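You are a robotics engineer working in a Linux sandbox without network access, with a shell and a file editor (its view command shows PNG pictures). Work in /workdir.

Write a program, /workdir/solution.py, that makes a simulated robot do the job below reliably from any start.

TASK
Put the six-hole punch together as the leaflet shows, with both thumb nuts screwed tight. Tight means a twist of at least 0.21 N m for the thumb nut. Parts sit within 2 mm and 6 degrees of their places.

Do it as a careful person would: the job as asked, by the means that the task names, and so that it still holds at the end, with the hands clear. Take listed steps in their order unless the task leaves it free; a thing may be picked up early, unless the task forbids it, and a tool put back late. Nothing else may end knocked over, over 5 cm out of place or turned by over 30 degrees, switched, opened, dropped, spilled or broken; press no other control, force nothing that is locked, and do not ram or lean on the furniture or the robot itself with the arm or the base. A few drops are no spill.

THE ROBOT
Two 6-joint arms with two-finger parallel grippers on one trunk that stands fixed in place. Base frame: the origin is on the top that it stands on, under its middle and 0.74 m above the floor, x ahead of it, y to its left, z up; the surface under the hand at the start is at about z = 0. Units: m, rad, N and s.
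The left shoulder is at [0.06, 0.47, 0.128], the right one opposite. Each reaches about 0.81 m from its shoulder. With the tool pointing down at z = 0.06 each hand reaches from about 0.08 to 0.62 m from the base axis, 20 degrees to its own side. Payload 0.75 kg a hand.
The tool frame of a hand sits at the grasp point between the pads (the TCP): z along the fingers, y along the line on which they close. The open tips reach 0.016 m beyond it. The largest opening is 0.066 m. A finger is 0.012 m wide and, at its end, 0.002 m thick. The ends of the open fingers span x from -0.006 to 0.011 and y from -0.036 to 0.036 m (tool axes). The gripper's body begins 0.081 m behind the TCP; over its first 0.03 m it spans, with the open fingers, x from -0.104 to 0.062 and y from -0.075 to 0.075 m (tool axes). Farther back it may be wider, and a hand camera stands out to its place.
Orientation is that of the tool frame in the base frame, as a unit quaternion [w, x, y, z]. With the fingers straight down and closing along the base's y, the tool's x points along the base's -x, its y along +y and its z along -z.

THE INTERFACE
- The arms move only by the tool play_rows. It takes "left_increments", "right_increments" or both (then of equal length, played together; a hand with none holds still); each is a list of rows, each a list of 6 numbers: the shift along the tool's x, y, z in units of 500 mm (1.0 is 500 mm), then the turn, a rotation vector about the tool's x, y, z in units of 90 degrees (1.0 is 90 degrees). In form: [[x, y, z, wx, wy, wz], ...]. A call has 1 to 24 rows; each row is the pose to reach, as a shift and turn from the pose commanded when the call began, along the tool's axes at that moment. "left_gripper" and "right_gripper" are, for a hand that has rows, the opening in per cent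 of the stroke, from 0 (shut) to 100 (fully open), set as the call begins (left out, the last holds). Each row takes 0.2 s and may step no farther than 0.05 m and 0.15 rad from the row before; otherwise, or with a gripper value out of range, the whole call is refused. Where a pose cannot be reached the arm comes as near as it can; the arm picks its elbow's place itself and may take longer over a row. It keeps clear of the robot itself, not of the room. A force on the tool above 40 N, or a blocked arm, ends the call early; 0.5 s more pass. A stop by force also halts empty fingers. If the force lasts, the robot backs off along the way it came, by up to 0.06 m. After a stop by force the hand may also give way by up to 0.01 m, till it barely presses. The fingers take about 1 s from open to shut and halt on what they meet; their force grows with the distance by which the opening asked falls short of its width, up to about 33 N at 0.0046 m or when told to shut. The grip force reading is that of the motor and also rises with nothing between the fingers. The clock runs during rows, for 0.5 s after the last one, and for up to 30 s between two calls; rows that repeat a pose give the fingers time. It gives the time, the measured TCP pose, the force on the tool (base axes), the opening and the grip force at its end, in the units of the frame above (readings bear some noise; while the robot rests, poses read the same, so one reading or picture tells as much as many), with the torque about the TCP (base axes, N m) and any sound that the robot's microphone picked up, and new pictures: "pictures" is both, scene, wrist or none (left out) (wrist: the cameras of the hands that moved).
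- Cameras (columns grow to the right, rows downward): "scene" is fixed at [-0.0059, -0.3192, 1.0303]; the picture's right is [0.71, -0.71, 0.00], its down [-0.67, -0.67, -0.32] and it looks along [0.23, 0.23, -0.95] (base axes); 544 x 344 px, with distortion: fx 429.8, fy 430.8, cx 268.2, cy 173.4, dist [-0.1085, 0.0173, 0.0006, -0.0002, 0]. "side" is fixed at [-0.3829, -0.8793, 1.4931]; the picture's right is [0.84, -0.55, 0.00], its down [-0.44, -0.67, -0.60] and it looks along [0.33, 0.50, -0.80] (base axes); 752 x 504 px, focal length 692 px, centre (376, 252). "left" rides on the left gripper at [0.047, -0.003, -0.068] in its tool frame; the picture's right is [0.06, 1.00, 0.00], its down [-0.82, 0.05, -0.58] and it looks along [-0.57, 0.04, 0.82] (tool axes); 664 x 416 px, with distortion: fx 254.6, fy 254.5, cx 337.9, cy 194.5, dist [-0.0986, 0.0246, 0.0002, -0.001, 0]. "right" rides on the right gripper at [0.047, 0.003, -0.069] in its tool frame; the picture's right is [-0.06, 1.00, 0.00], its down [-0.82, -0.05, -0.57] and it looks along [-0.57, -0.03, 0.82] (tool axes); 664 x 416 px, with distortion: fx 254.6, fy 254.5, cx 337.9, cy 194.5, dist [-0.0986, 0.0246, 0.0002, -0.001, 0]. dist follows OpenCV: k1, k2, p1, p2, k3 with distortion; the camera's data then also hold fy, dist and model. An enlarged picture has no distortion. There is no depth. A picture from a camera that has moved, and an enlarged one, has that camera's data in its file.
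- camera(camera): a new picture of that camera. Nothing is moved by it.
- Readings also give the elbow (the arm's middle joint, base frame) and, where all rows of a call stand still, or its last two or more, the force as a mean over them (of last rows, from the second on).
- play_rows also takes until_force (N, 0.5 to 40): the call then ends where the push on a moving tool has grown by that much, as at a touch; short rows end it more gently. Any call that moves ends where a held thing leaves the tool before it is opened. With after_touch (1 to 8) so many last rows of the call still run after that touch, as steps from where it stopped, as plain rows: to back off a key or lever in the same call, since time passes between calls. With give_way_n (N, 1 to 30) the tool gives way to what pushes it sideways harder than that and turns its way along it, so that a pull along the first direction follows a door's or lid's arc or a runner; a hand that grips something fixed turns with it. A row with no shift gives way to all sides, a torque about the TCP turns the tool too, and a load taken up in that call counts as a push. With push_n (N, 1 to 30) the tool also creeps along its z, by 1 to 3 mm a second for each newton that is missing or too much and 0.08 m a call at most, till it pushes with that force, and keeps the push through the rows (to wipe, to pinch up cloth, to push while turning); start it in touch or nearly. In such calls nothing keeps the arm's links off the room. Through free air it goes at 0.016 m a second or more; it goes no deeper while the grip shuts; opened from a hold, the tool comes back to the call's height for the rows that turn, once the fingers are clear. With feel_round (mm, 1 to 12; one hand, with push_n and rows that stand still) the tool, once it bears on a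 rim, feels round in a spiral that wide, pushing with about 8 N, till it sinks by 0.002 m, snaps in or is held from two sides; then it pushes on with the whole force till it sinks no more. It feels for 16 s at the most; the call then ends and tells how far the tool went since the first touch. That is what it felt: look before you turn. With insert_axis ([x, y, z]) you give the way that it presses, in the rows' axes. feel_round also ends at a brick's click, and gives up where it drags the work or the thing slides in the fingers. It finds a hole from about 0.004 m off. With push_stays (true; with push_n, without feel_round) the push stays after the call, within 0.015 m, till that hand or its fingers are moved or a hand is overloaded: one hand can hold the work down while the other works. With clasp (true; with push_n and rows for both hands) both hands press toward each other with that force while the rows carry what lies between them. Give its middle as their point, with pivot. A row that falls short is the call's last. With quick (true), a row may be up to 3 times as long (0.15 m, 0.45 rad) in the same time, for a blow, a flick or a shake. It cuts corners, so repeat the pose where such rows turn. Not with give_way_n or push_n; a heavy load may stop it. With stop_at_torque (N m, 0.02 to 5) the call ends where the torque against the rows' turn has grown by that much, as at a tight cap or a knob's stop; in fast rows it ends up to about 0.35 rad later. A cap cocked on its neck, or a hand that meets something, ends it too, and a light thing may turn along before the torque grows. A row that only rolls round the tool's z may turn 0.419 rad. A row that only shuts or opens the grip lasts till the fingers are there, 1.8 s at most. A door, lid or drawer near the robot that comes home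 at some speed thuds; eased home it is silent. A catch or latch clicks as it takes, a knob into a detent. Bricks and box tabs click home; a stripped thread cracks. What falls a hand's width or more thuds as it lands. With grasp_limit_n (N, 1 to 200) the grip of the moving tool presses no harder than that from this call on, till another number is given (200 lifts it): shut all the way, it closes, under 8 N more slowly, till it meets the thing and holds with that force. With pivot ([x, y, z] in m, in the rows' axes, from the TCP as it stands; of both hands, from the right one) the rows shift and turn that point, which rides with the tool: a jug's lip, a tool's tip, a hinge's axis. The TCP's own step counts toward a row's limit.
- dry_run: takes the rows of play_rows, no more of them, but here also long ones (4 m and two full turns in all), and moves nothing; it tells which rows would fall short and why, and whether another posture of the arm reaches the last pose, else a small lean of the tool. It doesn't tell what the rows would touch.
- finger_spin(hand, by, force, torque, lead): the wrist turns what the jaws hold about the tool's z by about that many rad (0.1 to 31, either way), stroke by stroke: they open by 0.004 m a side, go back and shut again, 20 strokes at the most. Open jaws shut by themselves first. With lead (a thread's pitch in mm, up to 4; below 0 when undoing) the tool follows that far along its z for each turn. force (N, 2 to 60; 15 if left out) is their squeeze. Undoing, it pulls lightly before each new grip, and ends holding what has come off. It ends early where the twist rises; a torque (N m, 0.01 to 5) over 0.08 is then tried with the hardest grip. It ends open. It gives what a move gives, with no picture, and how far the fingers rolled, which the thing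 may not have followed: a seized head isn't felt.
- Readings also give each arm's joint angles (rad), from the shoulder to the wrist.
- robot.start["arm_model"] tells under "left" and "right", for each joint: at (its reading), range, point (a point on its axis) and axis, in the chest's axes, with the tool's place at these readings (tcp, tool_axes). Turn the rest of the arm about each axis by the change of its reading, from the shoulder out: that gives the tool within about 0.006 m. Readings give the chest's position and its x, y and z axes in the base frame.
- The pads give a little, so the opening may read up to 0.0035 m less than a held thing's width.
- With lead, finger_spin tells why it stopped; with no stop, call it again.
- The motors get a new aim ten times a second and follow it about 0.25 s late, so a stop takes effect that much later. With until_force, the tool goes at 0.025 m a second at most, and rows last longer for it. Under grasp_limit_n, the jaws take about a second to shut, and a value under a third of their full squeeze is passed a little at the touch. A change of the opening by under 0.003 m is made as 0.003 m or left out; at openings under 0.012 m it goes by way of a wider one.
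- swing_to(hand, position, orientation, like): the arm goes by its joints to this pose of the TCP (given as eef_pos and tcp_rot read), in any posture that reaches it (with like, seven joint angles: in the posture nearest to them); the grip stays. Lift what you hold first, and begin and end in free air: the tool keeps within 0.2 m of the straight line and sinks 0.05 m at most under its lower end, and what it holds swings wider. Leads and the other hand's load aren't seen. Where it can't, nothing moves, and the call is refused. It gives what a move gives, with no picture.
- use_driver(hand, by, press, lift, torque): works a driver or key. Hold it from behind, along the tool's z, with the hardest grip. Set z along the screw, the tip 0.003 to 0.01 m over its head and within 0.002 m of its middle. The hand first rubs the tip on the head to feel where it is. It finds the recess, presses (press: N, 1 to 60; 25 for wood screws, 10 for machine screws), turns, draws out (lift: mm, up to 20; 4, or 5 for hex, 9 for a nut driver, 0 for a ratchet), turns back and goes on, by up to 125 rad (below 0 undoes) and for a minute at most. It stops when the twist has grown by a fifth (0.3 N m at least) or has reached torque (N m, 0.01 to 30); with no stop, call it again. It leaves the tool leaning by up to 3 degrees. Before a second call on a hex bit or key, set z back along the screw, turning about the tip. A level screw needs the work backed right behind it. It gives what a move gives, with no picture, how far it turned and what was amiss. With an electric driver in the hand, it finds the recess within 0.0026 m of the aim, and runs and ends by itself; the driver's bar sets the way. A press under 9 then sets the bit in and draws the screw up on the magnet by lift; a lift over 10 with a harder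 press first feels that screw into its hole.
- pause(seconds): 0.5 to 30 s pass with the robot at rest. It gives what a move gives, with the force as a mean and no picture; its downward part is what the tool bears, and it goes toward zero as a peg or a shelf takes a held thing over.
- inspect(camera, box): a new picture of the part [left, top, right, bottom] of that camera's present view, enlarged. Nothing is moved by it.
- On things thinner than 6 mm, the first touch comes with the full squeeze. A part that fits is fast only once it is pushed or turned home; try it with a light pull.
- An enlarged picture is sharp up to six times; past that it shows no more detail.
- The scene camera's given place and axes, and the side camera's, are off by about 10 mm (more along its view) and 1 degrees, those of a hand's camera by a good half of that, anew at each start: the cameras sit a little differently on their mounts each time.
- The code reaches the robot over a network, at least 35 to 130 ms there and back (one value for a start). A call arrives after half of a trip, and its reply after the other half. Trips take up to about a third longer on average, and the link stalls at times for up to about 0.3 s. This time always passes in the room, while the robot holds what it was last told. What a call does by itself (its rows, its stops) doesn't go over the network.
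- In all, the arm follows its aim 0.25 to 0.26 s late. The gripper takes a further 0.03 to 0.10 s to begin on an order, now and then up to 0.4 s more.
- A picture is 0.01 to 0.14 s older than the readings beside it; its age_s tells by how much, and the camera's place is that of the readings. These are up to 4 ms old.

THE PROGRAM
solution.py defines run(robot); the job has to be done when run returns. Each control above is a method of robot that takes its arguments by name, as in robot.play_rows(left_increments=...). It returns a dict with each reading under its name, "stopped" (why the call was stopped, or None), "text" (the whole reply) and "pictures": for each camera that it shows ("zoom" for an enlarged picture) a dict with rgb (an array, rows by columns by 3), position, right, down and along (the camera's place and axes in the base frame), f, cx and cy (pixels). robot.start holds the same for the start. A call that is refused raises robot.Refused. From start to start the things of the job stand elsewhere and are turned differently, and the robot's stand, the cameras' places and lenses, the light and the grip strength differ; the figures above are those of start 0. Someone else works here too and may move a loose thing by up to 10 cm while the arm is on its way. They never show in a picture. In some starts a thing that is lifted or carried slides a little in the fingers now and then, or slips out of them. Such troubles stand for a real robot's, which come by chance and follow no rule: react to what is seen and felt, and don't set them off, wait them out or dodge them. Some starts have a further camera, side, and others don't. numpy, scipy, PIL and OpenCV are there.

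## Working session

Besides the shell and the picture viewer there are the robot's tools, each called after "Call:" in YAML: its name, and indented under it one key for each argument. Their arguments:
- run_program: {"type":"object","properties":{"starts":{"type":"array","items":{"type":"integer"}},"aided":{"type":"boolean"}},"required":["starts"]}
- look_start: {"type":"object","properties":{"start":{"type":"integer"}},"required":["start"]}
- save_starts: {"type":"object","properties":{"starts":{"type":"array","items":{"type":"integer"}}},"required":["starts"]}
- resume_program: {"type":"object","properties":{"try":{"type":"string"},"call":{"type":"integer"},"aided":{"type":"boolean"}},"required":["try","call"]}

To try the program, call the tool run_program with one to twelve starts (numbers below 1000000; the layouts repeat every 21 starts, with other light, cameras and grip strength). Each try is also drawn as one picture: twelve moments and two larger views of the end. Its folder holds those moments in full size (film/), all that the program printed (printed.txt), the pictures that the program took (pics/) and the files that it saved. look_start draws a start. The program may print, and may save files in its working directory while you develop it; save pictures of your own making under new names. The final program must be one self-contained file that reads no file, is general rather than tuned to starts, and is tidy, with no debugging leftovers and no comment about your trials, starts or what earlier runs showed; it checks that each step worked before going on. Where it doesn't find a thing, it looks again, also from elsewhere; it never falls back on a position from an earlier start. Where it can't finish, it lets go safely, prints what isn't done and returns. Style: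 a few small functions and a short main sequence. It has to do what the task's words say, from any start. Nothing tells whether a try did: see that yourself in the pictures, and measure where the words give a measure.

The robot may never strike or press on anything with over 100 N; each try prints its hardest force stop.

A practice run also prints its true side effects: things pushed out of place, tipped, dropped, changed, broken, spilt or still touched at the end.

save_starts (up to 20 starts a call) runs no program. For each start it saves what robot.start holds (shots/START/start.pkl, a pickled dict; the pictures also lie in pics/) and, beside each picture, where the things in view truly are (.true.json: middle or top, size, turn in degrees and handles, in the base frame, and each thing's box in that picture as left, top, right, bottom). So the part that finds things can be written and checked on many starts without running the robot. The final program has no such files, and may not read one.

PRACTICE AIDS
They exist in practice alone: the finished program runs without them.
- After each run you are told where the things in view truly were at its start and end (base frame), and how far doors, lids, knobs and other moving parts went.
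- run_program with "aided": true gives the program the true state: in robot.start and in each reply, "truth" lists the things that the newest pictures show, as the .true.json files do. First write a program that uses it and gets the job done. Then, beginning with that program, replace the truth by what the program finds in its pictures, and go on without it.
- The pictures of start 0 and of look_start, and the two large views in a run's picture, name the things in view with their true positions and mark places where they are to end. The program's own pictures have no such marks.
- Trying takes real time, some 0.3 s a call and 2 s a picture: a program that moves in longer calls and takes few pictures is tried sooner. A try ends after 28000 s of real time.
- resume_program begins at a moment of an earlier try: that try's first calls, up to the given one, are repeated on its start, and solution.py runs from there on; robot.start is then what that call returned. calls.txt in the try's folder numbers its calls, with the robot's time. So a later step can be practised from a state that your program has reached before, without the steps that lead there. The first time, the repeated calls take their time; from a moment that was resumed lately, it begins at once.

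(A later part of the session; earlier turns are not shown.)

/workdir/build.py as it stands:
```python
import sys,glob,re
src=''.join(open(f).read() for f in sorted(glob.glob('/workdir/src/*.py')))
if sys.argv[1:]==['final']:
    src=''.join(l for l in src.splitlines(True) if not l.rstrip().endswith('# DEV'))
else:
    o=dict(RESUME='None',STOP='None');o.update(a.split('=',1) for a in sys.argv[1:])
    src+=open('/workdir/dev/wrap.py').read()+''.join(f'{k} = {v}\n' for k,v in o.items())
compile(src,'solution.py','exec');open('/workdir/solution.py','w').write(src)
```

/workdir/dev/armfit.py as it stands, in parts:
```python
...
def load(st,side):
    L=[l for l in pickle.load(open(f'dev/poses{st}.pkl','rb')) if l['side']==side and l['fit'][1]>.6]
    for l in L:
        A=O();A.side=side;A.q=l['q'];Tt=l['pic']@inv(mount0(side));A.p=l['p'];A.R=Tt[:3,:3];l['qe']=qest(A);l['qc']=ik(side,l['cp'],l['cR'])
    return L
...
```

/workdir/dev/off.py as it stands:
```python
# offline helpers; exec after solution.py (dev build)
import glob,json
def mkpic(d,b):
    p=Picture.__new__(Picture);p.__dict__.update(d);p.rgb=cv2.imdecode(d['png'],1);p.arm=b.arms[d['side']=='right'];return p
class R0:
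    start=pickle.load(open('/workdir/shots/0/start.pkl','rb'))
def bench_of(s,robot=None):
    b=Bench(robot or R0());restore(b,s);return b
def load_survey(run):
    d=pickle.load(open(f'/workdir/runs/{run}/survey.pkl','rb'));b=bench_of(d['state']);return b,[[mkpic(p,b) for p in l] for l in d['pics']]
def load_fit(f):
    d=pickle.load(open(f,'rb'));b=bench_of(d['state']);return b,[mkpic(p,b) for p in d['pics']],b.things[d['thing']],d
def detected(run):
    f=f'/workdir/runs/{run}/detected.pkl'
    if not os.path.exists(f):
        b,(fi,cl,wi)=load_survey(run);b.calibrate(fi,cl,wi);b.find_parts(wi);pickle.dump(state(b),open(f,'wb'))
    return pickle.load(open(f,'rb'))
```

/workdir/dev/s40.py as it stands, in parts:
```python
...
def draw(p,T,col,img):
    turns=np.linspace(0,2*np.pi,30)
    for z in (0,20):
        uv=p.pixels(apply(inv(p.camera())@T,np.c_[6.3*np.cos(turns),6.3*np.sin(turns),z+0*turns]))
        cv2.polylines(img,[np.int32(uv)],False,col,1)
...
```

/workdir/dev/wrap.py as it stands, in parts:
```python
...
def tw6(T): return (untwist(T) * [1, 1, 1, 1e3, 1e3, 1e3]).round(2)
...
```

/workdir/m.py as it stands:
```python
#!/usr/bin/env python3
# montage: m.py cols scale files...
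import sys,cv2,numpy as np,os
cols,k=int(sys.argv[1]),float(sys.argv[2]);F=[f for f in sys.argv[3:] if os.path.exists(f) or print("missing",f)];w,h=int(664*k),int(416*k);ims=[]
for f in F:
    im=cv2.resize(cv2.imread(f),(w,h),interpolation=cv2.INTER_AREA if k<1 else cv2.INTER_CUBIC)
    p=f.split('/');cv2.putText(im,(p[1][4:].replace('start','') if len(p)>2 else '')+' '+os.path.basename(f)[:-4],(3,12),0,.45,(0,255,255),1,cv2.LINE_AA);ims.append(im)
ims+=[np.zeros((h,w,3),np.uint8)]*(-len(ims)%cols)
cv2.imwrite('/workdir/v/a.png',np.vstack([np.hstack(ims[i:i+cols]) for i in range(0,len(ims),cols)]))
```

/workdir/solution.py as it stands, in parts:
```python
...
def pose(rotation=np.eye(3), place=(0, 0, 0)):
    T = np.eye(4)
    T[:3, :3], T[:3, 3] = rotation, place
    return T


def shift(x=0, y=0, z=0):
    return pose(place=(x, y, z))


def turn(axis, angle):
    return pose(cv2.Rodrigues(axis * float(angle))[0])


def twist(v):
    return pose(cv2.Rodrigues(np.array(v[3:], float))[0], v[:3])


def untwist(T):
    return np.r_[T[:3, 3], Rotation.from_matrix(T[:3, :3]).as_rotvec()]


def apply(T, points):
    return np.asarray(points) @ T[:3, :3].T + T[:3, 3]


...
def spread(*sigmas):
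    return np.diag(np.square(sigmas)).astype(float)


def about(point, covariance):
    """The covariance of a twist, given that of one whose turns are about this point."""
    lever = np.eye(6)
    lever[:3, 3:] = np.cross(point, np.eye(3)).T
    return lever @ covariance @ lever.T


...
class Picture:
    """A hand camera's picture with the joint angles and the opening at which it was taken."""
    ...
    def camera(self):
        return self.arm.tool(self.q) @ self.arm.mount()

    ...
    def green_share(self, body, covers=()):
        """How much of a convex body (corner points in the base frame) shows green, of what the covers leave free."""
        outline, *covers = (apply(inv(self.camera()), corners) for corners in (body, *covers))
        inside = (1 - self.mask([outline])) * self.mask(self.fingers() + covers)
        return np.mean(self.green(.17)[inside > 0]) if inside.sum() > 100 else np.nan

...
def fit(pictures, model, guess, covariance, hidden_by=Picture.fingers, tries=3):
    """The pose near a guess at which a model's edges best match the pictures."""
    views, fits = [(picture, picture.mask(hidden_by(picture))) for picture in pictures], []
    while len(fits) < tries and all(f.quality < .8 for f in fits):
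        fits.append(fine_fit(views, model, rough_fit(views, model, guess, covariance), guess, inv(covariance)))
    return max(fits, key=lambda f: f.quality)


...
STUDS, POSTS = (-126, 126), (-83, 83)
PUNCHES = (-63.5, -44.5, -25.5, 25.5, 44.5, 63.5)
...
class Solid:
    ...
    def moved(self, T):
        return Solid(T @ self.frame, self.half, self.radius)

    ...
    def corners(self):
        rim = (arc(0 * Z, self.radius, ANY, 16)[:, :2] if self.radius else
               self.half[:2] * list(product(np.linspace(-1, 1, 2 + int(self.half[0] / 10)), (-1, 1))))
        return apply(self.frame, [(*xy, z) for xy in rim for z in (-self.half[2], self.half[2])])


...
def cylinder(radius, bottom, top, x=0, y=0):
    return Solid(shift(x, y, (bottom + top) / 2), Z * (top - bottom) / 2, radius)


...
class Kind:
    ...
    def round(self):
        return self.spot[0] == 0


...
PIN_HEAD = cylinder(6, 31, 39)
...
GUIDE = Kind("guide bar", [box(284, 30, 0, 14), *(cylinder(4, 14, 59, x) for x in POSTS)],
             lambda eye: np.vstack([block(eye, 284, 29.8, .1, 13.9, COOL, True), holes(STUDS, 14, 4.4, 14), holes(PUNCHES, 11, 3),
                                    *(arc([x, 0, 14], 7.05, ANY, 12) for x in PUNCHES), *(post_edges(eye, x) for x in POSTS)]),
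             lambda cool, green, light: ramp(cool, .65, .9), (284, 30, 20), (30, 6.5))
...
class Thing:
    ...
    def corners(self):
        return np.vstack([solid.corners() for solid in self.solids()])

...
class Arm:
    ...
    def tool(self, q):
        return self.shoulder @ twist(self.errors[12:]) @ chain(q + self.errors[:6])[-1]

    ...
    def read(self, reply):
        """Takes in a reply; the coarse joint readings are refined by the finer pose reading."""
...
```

View /workdir/v/b.png

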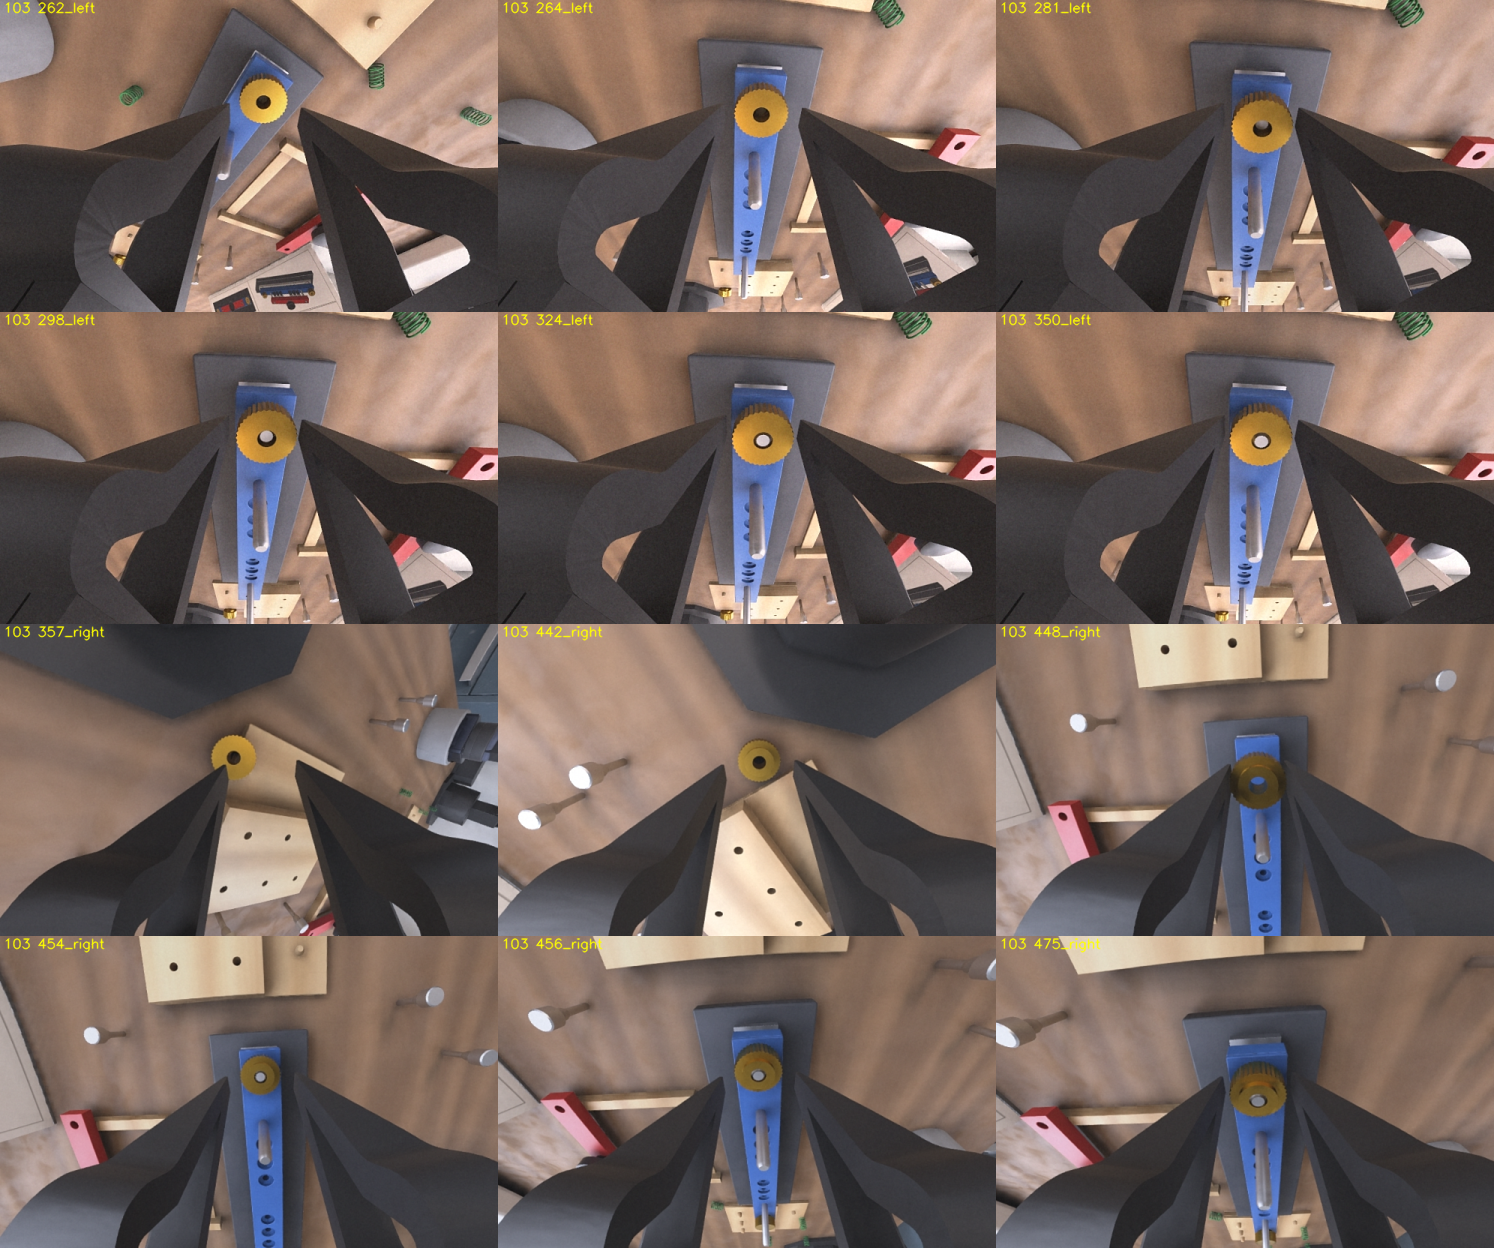

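View /workdir/v/a.png

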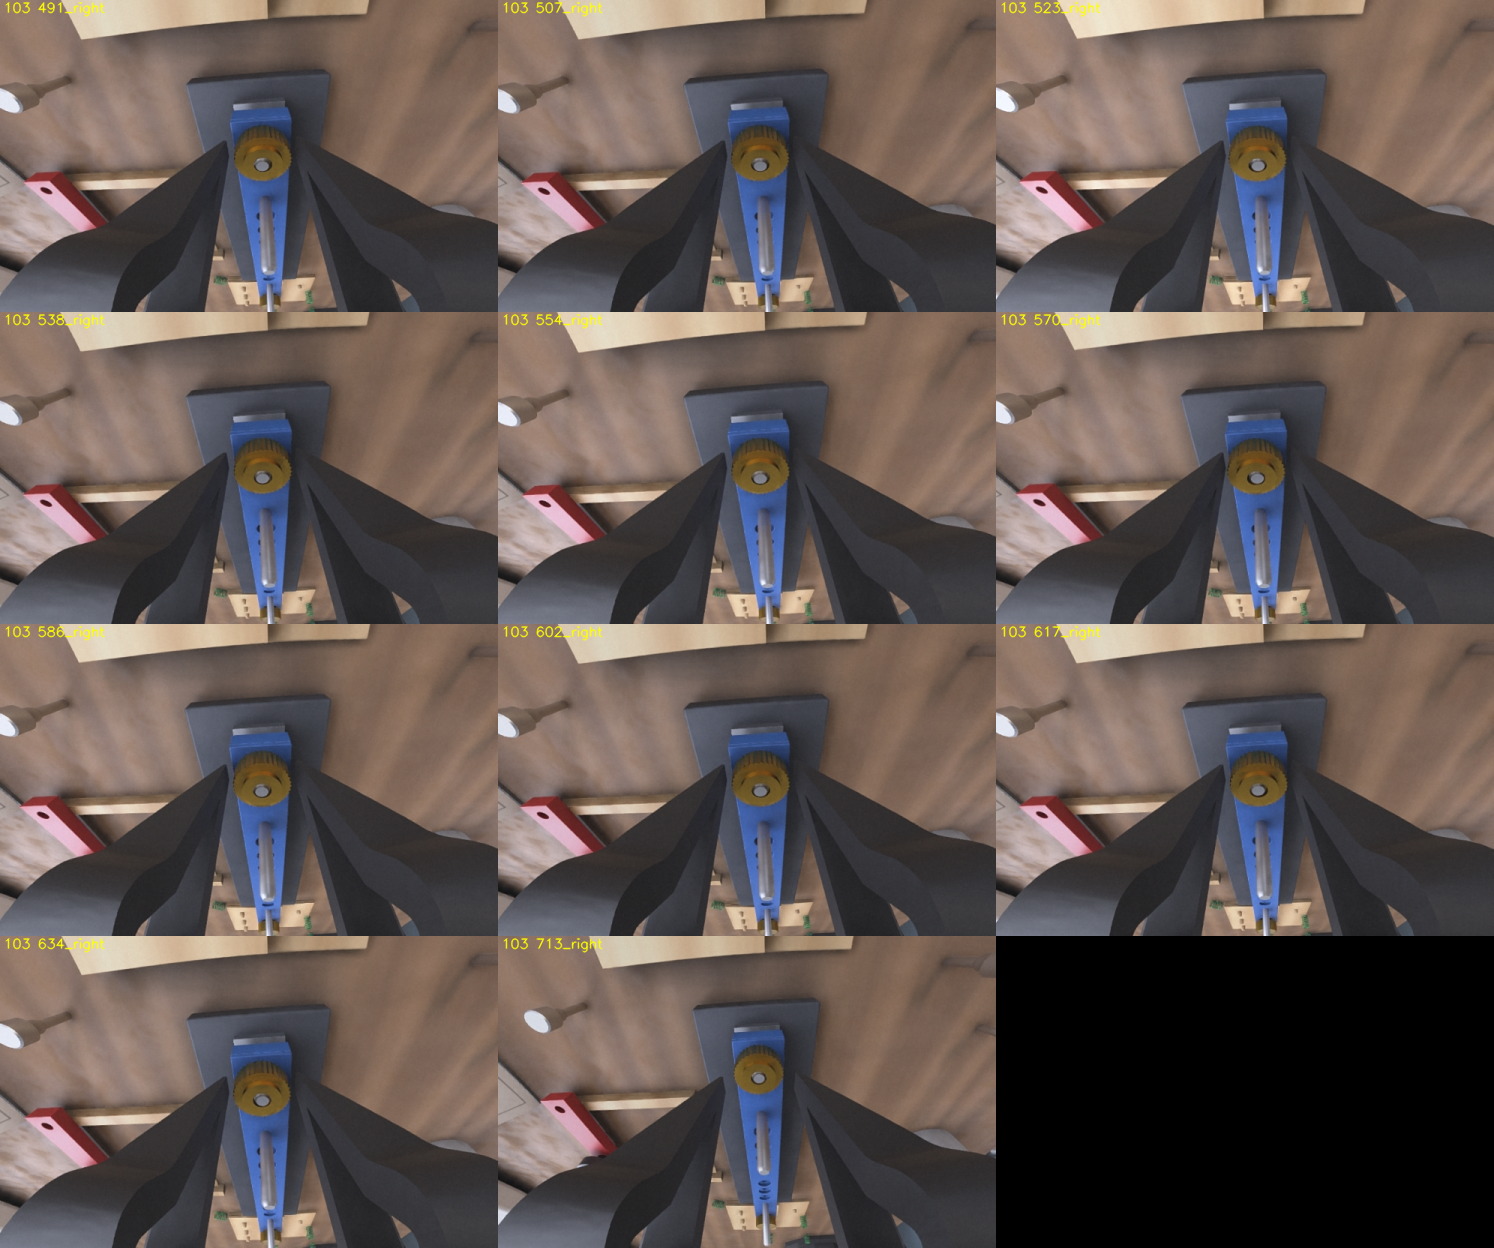

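```bash
cd /workdir; for r in 018_start61 018_start54 015_start40 015_start33; do echo == $r; grep -nE "thumb nut" runs/$r/log.txt | grep -vE "fit thumb" | head -5 | cut -c1-220; done; echo; grep -A7 "PLAN thumb" runs/018_start61/log.txt | cut -c1-170 | grep -v err | head -24; grep -A7 "PLAN thumb" runs/018_start54/log.txt | cut -c1-170 | grep -v err | head -24; cat runs/020_start103/pics/357_right.json; ls runs/020_start103/pics | grep png | sort -n | awk -F_ '$1>=120 && $1<=140 || $1>=355 && $1<=385' | tr '\n' ' '; awk '$1>=311 && $1<=336 {printf "%s:%s%s ", $1, $2, substr($4,1,2)}' runs/020_start103/calls.txt
```

```text
== 018_start61
8: 103   thumb nut [431  82  -2]86 [ 169 -381    6]T83
111: 212 PLAN thumb nut left pick [430.8  82.   -2.1 -45. ] pitch 0 to [212.  70.  51. -61.] open 40 0 14s 2
186: 323 PLAN thumb nut right pick [ 169.4 -380.8    6.    20.8] pitch 30 to [ 208. -182.   51.   89.] open 40 0 20s 3
== 018_start54
8:  96   thumb nut [ 338 -129    0]90 [328 278   3]T86
32: 165   thumb nut [ 338 -129    0]89 [327 278   3]T82
139: 277 PLAN thumb nut right pick [ 338.  -129.4    0.3   75. ] pitch 0 to [208. -79.  51.  60.] open 40 0 14s 2
218: 395 PLAN thumb nut left pick [ 327.3  277.8    3.1 -104.7] pitch 0 to [209. 172.  51. -75.] open 40 0 18s 2
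443: 716   thumb nut [208 -80  44]F89 [210 172  43]F82
== 015_start40
8: 106   thumb nut [430  82  -1]88 [ 170 -387   -1]47
113: 216 PLAN thumb nut left pick [430.5  82.2  -0.8 -45. ] pitch 0 to [212.  69.  51. -61.] open 40 0 7s 2
181: 319 PLAN thumb nut right pick [ 169.9 -387.    -0.6   30. ] pitch 30 to [ 208. -182.   51.   89.] open 40 0 6s 4
184: 323 SETBACK the thumb nut is not where it was 
190: 391   thumb nut [212  70  43]F88 [ 168 -386    1]43
== 015_start33
8: 104   thumb nut [ 338 -130    1]91 [332 277   2]45
107: 210 PLAN thumb nut right pick [ 337.9 -129.5    0.6   45. ] pitch 0 to [208. -79.  51.  75.] open 40 0 8s 2
172: 312 PLAN thumb nut left pick [331.8 276.8   1.6  -0. ] pitch 10 to [210. 172.  51. -60.] open 40 0 7s 2
303: 533   thumb nut [208 -80  44]F91 [210 172  43]F45
461: 765   thumb nut [209 -80  44]F91 [210 172  43]F45

 212 PLAN thumb nut left pick [430.8  82.   -2.1 -45. ] pitch 0 to [212.  70.  51. -61.] open 40 0 14s 2
 214   fit thumb nut q 0.85 [ 0.64  0.11 -0.25  0.08 -0.04 -0.  ]
--
 323 PLAN thumb nut right pick [ 169.4 -380.8    6.    20.8] pitch 30 to [ 208. -182.   51.   89.] open 40 0 20s 3
 326   fit thumb nut q 0.84 [  0.21  -0.11  -0.09  -2.82 -15.43  -0.01]
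 277 PLAN thumb nut right pick [ 338.  -129.4    0.3   75. ] pitch 0 to [208. -79.  51.  60.] open 40 0 14s 2
 279   fit thumb nut q 0.86 [-0.44  0.16 -0.35  0.03  0.03 -0.  ]
 282   settle 1 [-0.27 -0.27 -0.6 ] [-7.  5. -1.]
 283   grip 0 26.5 33.7
 286   fit thumb nut q 0.84 [ 0.26  0.14  0.29 -0.62 13.64  0.  ]
 286   fit foot q 0.83 [-0.88  0.1   0.34 -0.11 -0.24  0.3 ]
--
 395 PLAN thumb nut left pick [ 327.3  277.8    3.1 -104.7] pitch 0 to [209. 172.  51. -75.] open 40 0 18s 2
 397   fit thumb nut q 0.88 [  0.13   0.45   0.31   6.54 -12.6   -0.  ]
{"position": [0.171, -0.4373, 0.1238], "right": [-0.3832, 0.7506, 0.5383], "down": [0.9152, 0.2302, 0.3307], "along": [0.1243, 0.6193, -0.7752], "f": 254.6, "cx": 337.9, "cy": 194.5, "fy": 254.5, "dist": [-0.0986, 0.0246, 0.0002, -0.001, 0], "model": "radial", "age_s": 0.021}120_zoom.png 124_zoom.png 126_zoom.png 130_zoom.png 132_zoom.png 135_zoom.png 139_right.png 357_right.png 380_zoom.png 382_zoom.png 384_zoom.png 311:642.7pl 312:642.8dr 313:646.1pl 314:646.2ca 315:648.3pl 316:650.1pl 317:651.7pl 318:653.3pl 319:655.0pl 320:656.6pl 321:658.2pl 322:659.8pl 323:661.4pl 324:663.0pl 325:664.7pl 326:666.3pl 327:667.9pl 328:669.5pl 329:671.2pl 330:672.8pl 331:674.6pl 332:676.4pl 333:679.2pl 334:685.0pl 335:686.0pl 336:686.1in 
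```

View /workdir/runs/020_start103/pics/357_right.png

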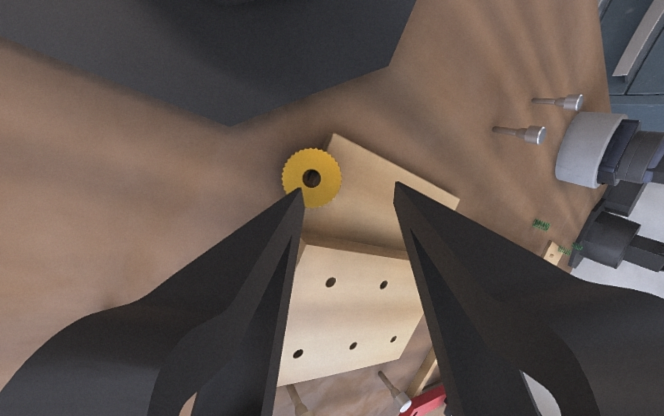

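```bash
cd /workdir; cat > dev/s41.py <<'EOF'
import sys,glob,json,os,numpy as np
# list low side views of a run (final build)
for run in sys.argv[1:]:
    out=[]
    for f in sorted(glob.glob(f'runs/{run}/pics/*_zoom.json'),key=lambda f:int(os.path.basename(f).split('_')[0])):
        d=json.load(open(f))
        if d['along'][2]>-.9 and abs(d['position'][0]-.2)>.12 and .13<d['position'][2]<.23 and d['f']<900 and d['f']>500: out.append(os.path.basename(f).split('_')[0]+':%d'%d['f'])
    print(run,*out)
EOF
python3 dev/s41.py 020_start96 020_start90; awk '$1>=640 {printf "%s%s", substr($4,1,1), ($1%50==0?"["$1"]":"")}' runs/020_start96/calls.txt; echo; ls runs/020_start96/pics | grep png | sort -n | awk -F_ '$1>=700 {printf "%s%s ",$1,substr($2,1,1)}'
```

```text
020_start96 473:519 494:537 515:522 537:509 564:528 591:518 623:550 626:551 652:528 654:548 657:550 661:649 717:553 719:541 721:545 782:549 784:551 810:543 812:525 814:550 839:563 841:542 843:535 850:574 911:632 919:615 921:585 924:537 926:534 928:556 982:554 984:556 986:559 1040:571 1044:532 1071:548 1073:564 1101:571 1103:533 1106:553 1131:562
020_start90 242:626 561:622 641:571 694:569 781:564 812:568 836:561 861:569 863:567 865:570 926:576 958:567 960:572 987:569 989:581 1049:571 1053:570 1106:587
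iipiipiipii[650]pipipippipipipipippipiipiipiipiipiipiipiippiipiipi[700]ipiipiipiipiipipippipipidppipppppcippppippipipppip[750]ipidpipppppcippppppipippppsipipipipipipiipiipiipii[800]piipiipiippiipiipiipiipiipiipiipipipipipippipipipp[850]ippipipippipipipipippipiipiipiipiipiipiipiippiipii[900]piipiipiipiipiippipipipipipipiipiipiipiipiipiipiip[950]piipiipiipiipiipiipiipipipipippdpippppppcippppppip[1000]ipppipidpipppppcippppppppppipippppipipidpippppppci[1050]ppppppipippppippdpcppppppppcppppcpcppcp
700z 701z 704z 705z 707z 708z 710z 712z 714z 717z 719z 721z 724z 726z 729z 731z 732z 734z 735z 737z 738z 740z 741z 743z 744z 746z 747z 749z 750z 753z 754z 756z 757z 759z 760z 762z 763z 765z 766z 768z 769z 771z 772z 775z 777z 780z 782z 784z 788z 794r 795z 800z 803z 806z 810z 812z 814z 817z 823r 824z 831z 833z 839z 841z 843z 845z 847z 850z 852z 853z 855z 856z 858z 859z 861z 862z 864z 865z 867z 868z 870z 871z 874z 875z 877z 878z 880z 881z 883z 884z 886z 887z 889z 890z 892z 893z 896z 898z 900z 902z 904z 907z 909z 911z 914z 917z 919z 921z 924z 926z 928z 930z 932z 936z 938z 939z 941z 942z 944z 945z 947z 948z 950z 951z 953z 954z 956z 957z 960z 961z 963z 964z 966z 967z 969z 970z 972z 973z 975z 976z 978z 979z 982z 984z 986z 988z 990z 992z 995z 996z 998z 999z 1001z 1002z 1004z 1005z 1007z 1008z 1010z 1011z 1013z 1014z 1017z 1018z 1020z 1021z 1023z 1024z 1026z 1027z 1029z 1030z 1032z 1033z 1035z 1036z 1038z 1040z 1042z 1044z 1050z 1057r 1058z 1065z 1067z 1071z 1073z 1076z 1082r 1083z 1094z 1096z 1101z 1103z 1106z 1109z 1116r 1117z 1124z 1126z 1131z 1136l 1145l 1150l 1152l 1155l 
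```

```bash
cd /workdir; P=runs/020_start96/pics; ./m.py 3 .8 $P/{652,654,657,717,719,721,782,784,810,812,814,839,841,843,924,926,928,982,984,986,1040,1044,1071,1073}_zoom.png; python3 - <<'EOF'
import cv2,numpy as np
a=cv2.imread('/workdir/v/a.png');h=a.shape[0]//8
cv2.imwrite('/workdir/v/a.png',np.vstack([np.vstack([a[i*h:i*h+16],a[i*h+70:i*h+260]]) for i in range(8)]))
EOF
```

```text
(no output)
```

View /workdir/v/a.png

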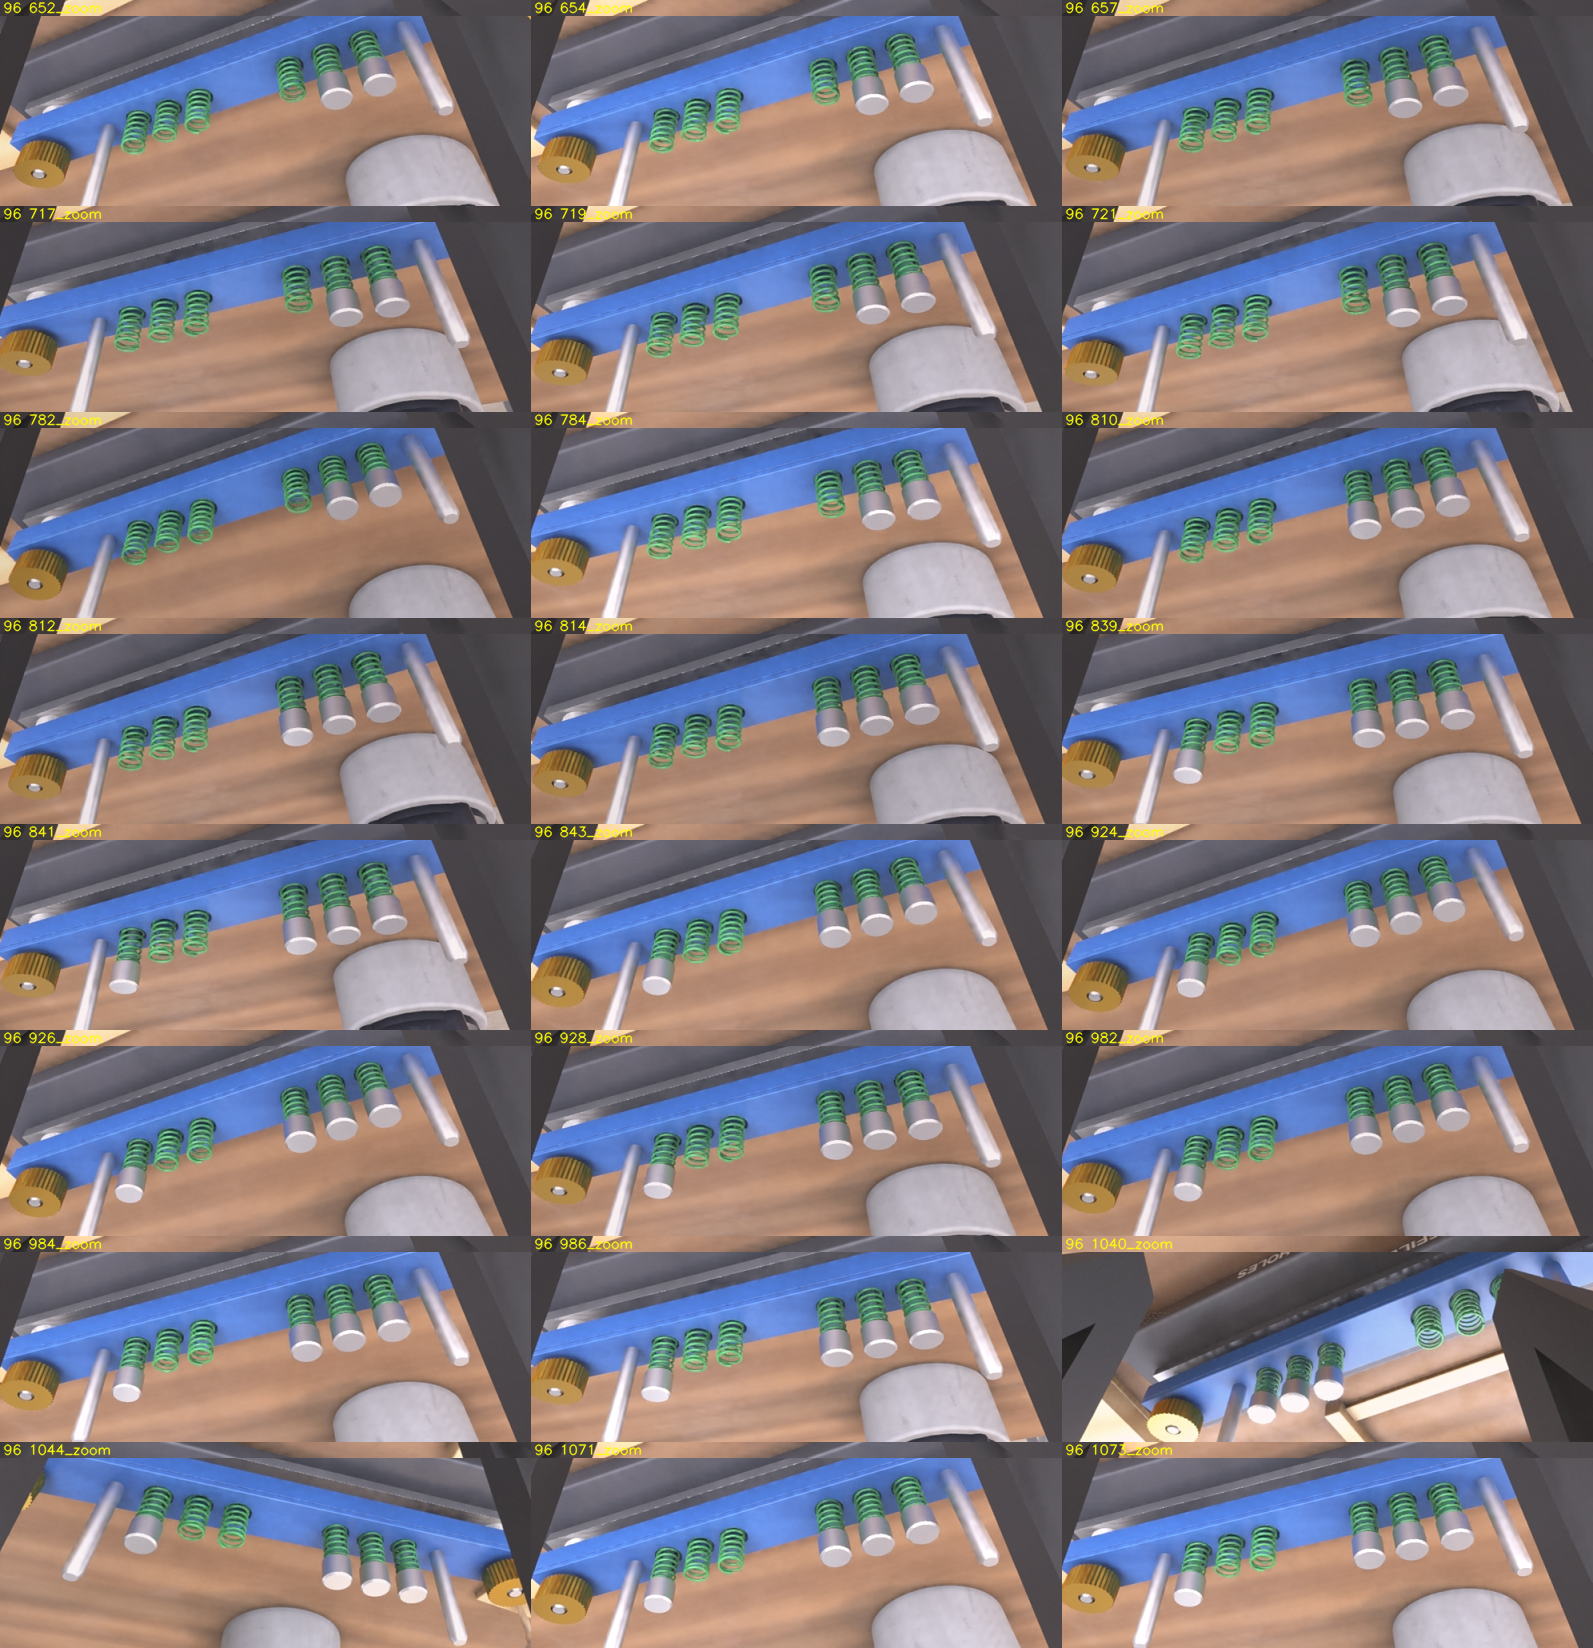

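```bash
cd /workdir; export OMP_NUM_THREADS=1; python3 build.py; cat > dev/s42.py <<'EOF'
exec(open('/workdir/solution.py').read()); exec(open('/workdir/dev/off.py').read())
note=lambda *a:None
def loadp(f):
    d=json.load(open(f[:-4]+'.json'));p=Picture.__new__(Picture);p.rgb=cv2.imread(f)[:,:,::-1].copy()
    p.focal=np.array([d['f'],d.get('fy',d['f'])]);p.centre=np.array([d['cx'],d['cy']])-.5;p.dist=d.get('dist',np.zeros(5));p.size=np.array(p.rgb.shape[1::-1])
    C=pose(np.c_[d['right'],d['down'],d['along']],np.array(d['position'])*1000);C=twist(untwist(C));p.camera=lambda:C;p.fingers=lambda:[];return p
if __name__=='__main__':
  run=sys.argv[1];x,y,yaw=map(float,sys.argv[2].split(','));G0=shift(x,y,30)@turn(Z,np.radians(yaw));tiles=[]
  for n in sys.argv[4:]:
    p=loadp(f'runs/{run}/pics/{n}_zoom.png')
    xs=[PUNCHES[int(c)] for c in sys.argv[3]]
    def cover(T): return [apply(inv(p.camera())@T,s.corners()) for x in PUNCHES for s in [cylinder(6.5,11,31,x)]+[cylinder(7,31,41,x)]*(x in xs)]+[apply(inv(p.camera())@T,cylinder(14,14,29,x).corners()) for x in STUDS]
    g=max((fit([p],GUIDE.edges,G0,spread(10,10,10,.04,.04,.04),lambda _:[]) for _ in range(2)),key=lambda f:f.quality)
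    cov=cover(g.pose);g=fit([p],GUIDE.edges,g.pose,spread(2,2,1,.003,.003,.005),lambda _:cov)
    print(n,'guide q %.2f'%g.quality,tw6(inv(G0)@g.pose).round(),end=' | ');im=draw(p,GUIDE.edges,g.pose,lambda _:cov)
    for x in xs:
        T=g.pose@shift(x,0,1);f=fit([p],head_edges,T,about(Z*35,spread(.7,.7,1.5,.01,.01,.001)),lambda _:[])
        print('%.2f'%f.quality,tw6(inv(T)@f.pose)[:3].round(1),'%.2f'%p.green_share(PIN_HEAD.moved(T).corners()),end=' ');im=draw(p,head_edges,f.pose,lambda _:[],im)
    print();tiles.append(im)
  cv2.imwrite('v/a.png',np.vstack([np.hstack(tiles[:2]),np.hstack(tiles[2:4])]))
EOF
python3 dev/s42.py 020_start96 200,50,90 01 652 654 657 717 719 721; python3 dev/s42.py 020_start96 200,50,90 0125 839 841 843 924 926 928; grep -h "side pin" runs/01[89]_*/log.txt | sed 's/[][]/ /g' | awk '{q=$4; d=sqrt($5*$5+$6*$6); n++; if(q<.4)a++; if(d>1.8)b++; if($7>1.8)c++} END{print n,a,b,c}'
```

```text
652 guide q 0.63 [ -6.  -3.   6.  19.  12. -19.] | 0.78 [ 2.1 -0.1 -0.5] 0.00 0.80 [ 2.2  0.1 -0.6] 0.00 
654 guide q 0.68 [ -4.  -2.   5.  16.  12. -16.] | 0.80 [-0.1  0.1 -0.4] 0.01 0.83 [ 0.2  0.1 -0.3] 0.01 
657 guide q 0.70 [ -3.  -2.   5.  14.  10. -18.] | 0.78 [-0.1  0.  -0.2] 0.01 0.83 [ 0.2  0.  -0.2] 0.02 
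717 guide q 0.68 [ -3.  -2.   5.  15.  11. -14.] | 0.83 [-0.1  0.1 -0.3] 0.01 0.84 [ 0.1  0.1 -0.3] 0.01 
719 guide q 0.64 [ -3.  -1.   4.  23.   9. -20.] | 0.86 [-0.1 -0.1  0.1] 0.01 0.86 [ 0.3 -0.1  0.1] 0.02 
721 guide q 0.68 [ -3.  -1.   4.  28.   6. -22.] | 0.84 [-0.  -0.1  0.4] 0.01 0.80 [ 0.3 -0.2  0.4] 0.01 
839 guide q 0.71 [ -4.  -1.   5.  23.  14. -11.] | 0.84 [-0.1  0.1 -0.3] 0.01 0.83 [ 0.1  0.  -0.3] 0.01 0.86 [ 0.2  0.1 -0.1] 0.00 0.79 [0. 0. 0.] 0.02 
841 guide q 0.66 [ -3.  -2.   5.  18.  12. -14.] | 0.81 [-0.1  0.2 -0.4] 0.00 0.83 [ 0.1  0.  -0.3] 0.00 0.78 [ 0.2  0.1 -0.2] 0.00 0.76 [-0.   0.1 -0.2] 0.01 
843 guide q 0.71 [ -3.  -1.   4.  14.  11. -18.] | 0.78 [-0.  -0.1 -0.2] 0.01 0.81 [ 0.2  0.1 -0.4] 0.01 0.81 [ 0.2  0.1 -0.1] 0.00 0.81 [-0.  -0.  -0.1] 0.03 
924 guide q 0.68 [-4. -1.  4. 37. 25. -7.] | 0.75 [-0.1  0.1 -0.5] 0.02 0.77 [ 0.1  0.2 -0.4] 0.03 0.77 [ 0.1  0.2 -0.1] 0.01 0.80 [ 0.  -0.   0.5] 0.04 
926 guide q 0.73 [ -4.  -1.   4.  23.  15. -14.] | 0.77 [-0.1  0.  -0.4] 0.02 0.77 [ 0.2  0.  -0.4] 0.01 0.74 [ 0.2  0.1 -0.2] 0.01 0.80 [-0. -0. -0.] 0.02 
928 guide q 0.71 [ -3.  -2.   5.  14.  11. -16.] | 0.81 [-0.1  0.  -0.3] 0.01 0.81 [ 0.1  0.  -0.3] 0.01 0.81 [ 0.2  0.  -0.1] 0.00 0.81 [-0.  -0.  -0.1] 0.02 
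461  14 
```

```bash
cd /workdir; export OMP_NUM_THREADS=1; cat > dev/s43.py <<'EOF'
__name__='x';exec(open('/workdir/dev/s42.py').read())
G0=shift(200,50,30)@turn(Z,np.pi/2)
for n,xs in ((654,'01'),(719,'01'),(810,'012'),(843,'0125'),(926,'0125'),(1044,'0125')):
    p=loadp(f'runs/020_start96/pics/{n}_zoom.png')
    g=max((fit([p],GUIDE.edges,G0,spread(10,10,10,.04,.04,.04),lambda _:[]) for _ in range(3)),key=lambda f:f.quality)
    for off in (0,3):
      for name,cov in (('old',spread(.7,.7,1.5,.01,.01,.001)),('new',spread(1.5,.7,1.5,.01,.01,.001))):
        s=f'{n} {off} {name} '
        for k,x in enumerate(PUNCHES):
            T=g.pose@shift(x+off,0,1);f=fit([p],head_edges,T,about(Z*35,cov),lambda _:[]);d=tw6(inv(T)@f.pose)
            s+='%s%2d(%4.1f %4.1f)%2d  '%('P' if str(k) in xs else '-',100*f.quality,d[0],d[2],100*p.green_share(PIN_HEAD.moved(f.pose).corners()))
        print(s)
EOF
python3 dev/s43.py; grep -h "side pin" runs/01[89]_*/log.txt | sed 's/[][]/ /g' | awk '{d=sqrt($5*$5+$6*$6); if(d>1.5) printf "%s,%s,%s,%s ", $4,$5,$6,$7}'
```

```text
654 0 old P79(-0.1 -0.3) 0  P82( 0.2 -0.3) 1  -42(-4.6 -9.4)49  -36( 2.0 -5.2)46  -60(-0.6 -10.5)80  -60(-1.2 -9.6)80  
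654 0 new P78(-0.1 -0.3) 0  P82( 0.2 -0.3) 1  -82(-18.6 -0.6) 1  -50(-1.3 -9.8)78  -59(-0.8 -10.4)79  -25( 7.5 -3.7)15  
654 3 old P79(-3.0 -0.4) 0  P82(-2.7 -0.5) 1  -21(-1.6 -4.6)44  -36(-0.1 -6.2)46  -34(-0.4 -6.4)46  -29( 1.8 -1.0)15  
654 3 new P79(-3.0 -0.3) 0  P82(-2.8 -0.3) 1  -24(-1.8 -5.9)52  -36(-0.1 -6.1)46  -40(-1.0 -9.0)63  -60(-4.4 -15.5)91  
719 0 old P85(-0.1  0.1) 0  P85( 0.2  0.1) 2  -56(-0.6 -10.2)78  -24( 2.3 -4.1)41  -49( 0.5 -11.0)75  -60(-1.3 -9.9)78  
719 0 new P85(-0.1  0.1) 0  P85( 0.2  0.1) 2  -50(-0.4 -10.4)79  -47(-1.1 -9.7)79  -50( 0.6 -10.6)76  -25( 8.3 -1.0) 7  
719 3 old P85(-3.1  0.1) 0  P85(-2.7 -0.1) 2  -37(-1.7 -9.4)73  -30( 0.1 -6.9)50  -57(-0.8 -12.3)73  -25( 2.1 -1.0)13  
719 3 new P85(-3.1  0.1) 0  P85(-2.8  0.0) 2  -53(-1.9 -10.9)77  -27( 0.1 -6.8)50  -18(-0.3 -2.1)22  -25( 5.7 -1.3) 7  
810 0 old P78(-0.1 -0.3) 0  P82( 0.2 -0.3) 1  P81( 0.3 -0.1) 0  -30( 2.4 -5.3)45  -46(-3.4 -13.9)73  -57(-0.7 -10.4)81  
810 0 new P78(-0.1 -0.3) 0  P84( 0.2 -0.3) 1  P81( 0.3 -0.1) 0  -30( 3.0 -5.9)45  -39(-4.4 -12.5)73  -56(-1.8 -9.2)80  
810 3 old P76(-3.0 -0.3) 0  P82(-2.8 -0.5) 1  P81(-2.6 -0.4) 0  -30( 0.2 -6.1)45  -34(-0.3 -6.3)45  -21( 1.1 -3.0)24  
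810 3 new P78(-3.1 -0.2) 0  P82(-2.8 -0.3) 1  P81(-2.7 -0.2) 0  -27( 0.3 -4.5)36  -34(-0.3 -6.2)45  -21( 5.8 -0.8) 6  
843 0 old P76(-0.0 -0.2) 0  P81( 0.2 -0.3) 1  P81( 0.2 -0.1) 0  -27( 2.6 -3.2)37  -36( 1.7 -3.7)39  P81(-0.0  0.1) 3  
843 0 new P78(-0.0 -0.2) 0  P81( 0.2 -0.3) 1  P81( 0.2 -0.1) 0  -30( 2.9 -4.9)43  -31( 2.2 -4.3)39  P81(-0.0  0.1) 3  
843 3 old P78(-3.0 -0.2) 0  P81(-2.8 -0.5) 1  P79(-2.6 -0.4) 0  -28( 0.3 -4.2)38  -31(-0.3 -4.7)38  P79(-2.0 -0.8) 2  
843 3 new P78(-3.0 -0.2) 0  P81(-2.8 -0.3) 1  P81(-2.7 -0.2) 0  -30( 0.2 -5.1)42  -55(-4.5 -14.2)89  P81(-2.8 -0.2) 3  
926 0 old P75(-0.1 -0.3) 1  P76( 0.2 -0.3) 1  P73( 0.3 -0.1) 0  -53(-1.1 -9.8)81  -39( 1.2 -6.6)58  P79( 0.0  0.0) 2  
926 0 new P75(-0.0 -0.3) 1  P76( 0.2 -0.3) 1  P73( 0.3 -0.1) 0  -31( 2.6 -6.7)55  -34( 1.7 -7.2)58  P79(-0.0  0.0) 2  
926 3 old P75(-3.0 -0.3) 2  P76(-2.7 -0.5) 1  P73(-2.5 -0.5) 0  -30( 0.1 -3.1)35  -34(-0.7 -7.8)58  P81(-1.9 -0.9) 2  
926 3 new P75(-3.0 -0.3) 1  P76(-2.8 -0.3) 1  P73(-2.7 -0.2) 0  -34(-0.3 -7.9)61  -26( 4.4 -1.9)25  P79(-2.7 -0.2) 2  
1044 0 old P75(-0.3  1.0) 0  P72(-0.1  1.0) 0  P71( 0.1  1.2) 0  -46( 0.1 -7.8)75  -21(-0.2 -5.7)61  P75( 0.9  1.7) 1  
1044 0 new P75(-0.4  0.9) 0  P72(-0.1  1.0) 0  P71( 0.1  1.2) 0  -60( 1.1 -9.2)81  -55( 0.5 -9.2)80  P75( 0.9  1.6) 1  
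1044 3 old P75(-2.6  1.7) 0  P71(-2.6  1.6) 0  P71(-2.6  1.7) 0  -60(-1.6 -9.1)82  -28(-1.5 -6.2)62  P75(-2.0  1.4) 1  
1044 3 new P75(-3.2  1.1) 0  P71(-3.0  1.1) 0  P71(-2.8  1.3) 0  -60(-1.8 -9.2)81  -52(-2.5 -13.1)89  P75(-2.1  1.6) 1  
0.86,2.41,0.61,-0.29 0.84,2.45,0.78,-0.49 0.81,2.06,0.21,-0.25 0.8,2.31,0.26,-0.87 0.81,2.33,0.2,-1.01 0.84,1.79,-0.01,-0.52 0.83,2.01,0.68,-0.76 0.81,1.91,0.59,-0.28 0.8,2.,0.68,-0.81 0.83,1.9,0.38,-0.21 0.78,1.92,0.06,-0.43 0.75,1.48,0.38,-0.62 0.81,1.63,-0.72,-0.42 0.7,1.67,-0.67,-0.4 0.7,1.82,0.49,-0.56 0.8,1.94,-0.6,-0.45 0.72,1.82,-0.77,-0.34 0.78,1.43,-0.71,-0.32 0.71,1.5,-0.8,-0.25 0.83,2.15,0.06,-0.72 0.84,1.77,0.13,-0.52 0.86,1.59,-0.43,-0.29 
```

```bash
cd /workdir; export OMP_NUM_THREADS=1; cat dev/s32.py; ls runs/018_start61 runs/018_start54 | grep state | tr '\n' ' '; for d in runs/01[89]_*; do awk '/^ *[0-9]+ nut /{n++} /PLAN/{if(n)printf "%d ",n; n=0}' $d/log.txt; done; echo; python3 - <<'EOF'
exec(open('/workdir/solution.py').read()); exec(open('/workdir/dev/off.py').read())
for f in ('runs/018_start61/fits/0326_thumb.pkl','runs/018_start54/fits/0397_thumb.pkl'):
    b,P,t,d=load_fit(f);T=P[0].arm.tool(P[0].q);print('lean',np.arccos(d['pose'][2,2]).round(2),'tool y up',T[2,1].round(2),'tool z',T[:3,2].round(2))
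EOF
```

```text
exec(open('/workdir/solution.py').read()); exec(open('/workdir/dev/off.py').read())
note=lambda *a:print(*a) if a[0]!='merit' else print('merit %.1f'%a[1],end=' ')
Arm.reaches=lambda *a:True
Bench.park=lambda *a:None
for f in ('runs/018_start46/state_0779.pkl','runs/018_start46/state_0897.pkl','runs/018_start57/state_0918.pkl','runs/018_start57/state_0459.pkl'):
    if not os.path.exists(f): f=sorted(glob.glob(os.path.dirname(f)+'/state_04*'))[-1]
    b=bench_of(pickle.load(open(f,'rb'))); print(f)
    for k in range(2):
        c=choose(b,STEPS[4],0); print(type(c).__name__, xyy(c.plan.target), xyy(c.plan.target@c.plan.grasp), xyy(c.plan.pick@c.plan.grasp))
        c.part.pose=c.plan.target
state_0097.pkl state_0166.pkl state_0201.pkl state_0221.pkl state_0248.pkl state_0275.pkl state_0294.pkl state_0393.pkl state_0418.pkl state_0526.pkl state_0551.pkl state_0554.pkl state_0575.pkl state_0579.pkl state_0600.pkl state_0603.pkl state_0625.pkl state_0628.pkl state_0717.pkl state_0739.pkl state_0742.pkl state_0767.pkl state_0770.pkl state_0796.pkl state_0799.pkl state_0823.pkl state_0826.pkl state_0868.pkl state_0871.pkl state_0897.pkl state_0900.pkl state_0928.pkl state_0931.pkl state_0955.pkl state_0959.pkl state_0104.pkl state_0134.pkl state_0154.pkl state_0176.pkl state_0210.pkl state_0240.pkl state_0320.pkl state_0360.pkl state_0439.pkl state_0463.pkl state_0467.pkl state_0489.pkl state_0494.pkl state_0522.pkl state_0525.pkl state_0550.pkl state_0554.pkl state_0581.pkl state_0585.pkl state_0605.pkl state_0628.pkl state_0632.pkl state_0654.pkl state_0657.pkl state_0680.pkl state_0686.pkl state_0713.pkl state_0720.pkl state_0747.pkl state_0750.pkl state_0777.pkl state_0780.pkl state_0806.pkl state_0809.pkl 5 5 5 5 5 5 5 5 5 5 5 5 5 5 5 5 5 5 5 5 5 5 5 5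 5 5 5 5 5 5 5 5 5 5 5 5 5 5 5 5 5 5 5 5 5 5 5 5 
lean 0.64 tool y up 0.53 tool z [-0.44  0.34 -0.83]
lean 0.32 tool y up -0.3 tool z [-0.3   0.02 -0.95]
```

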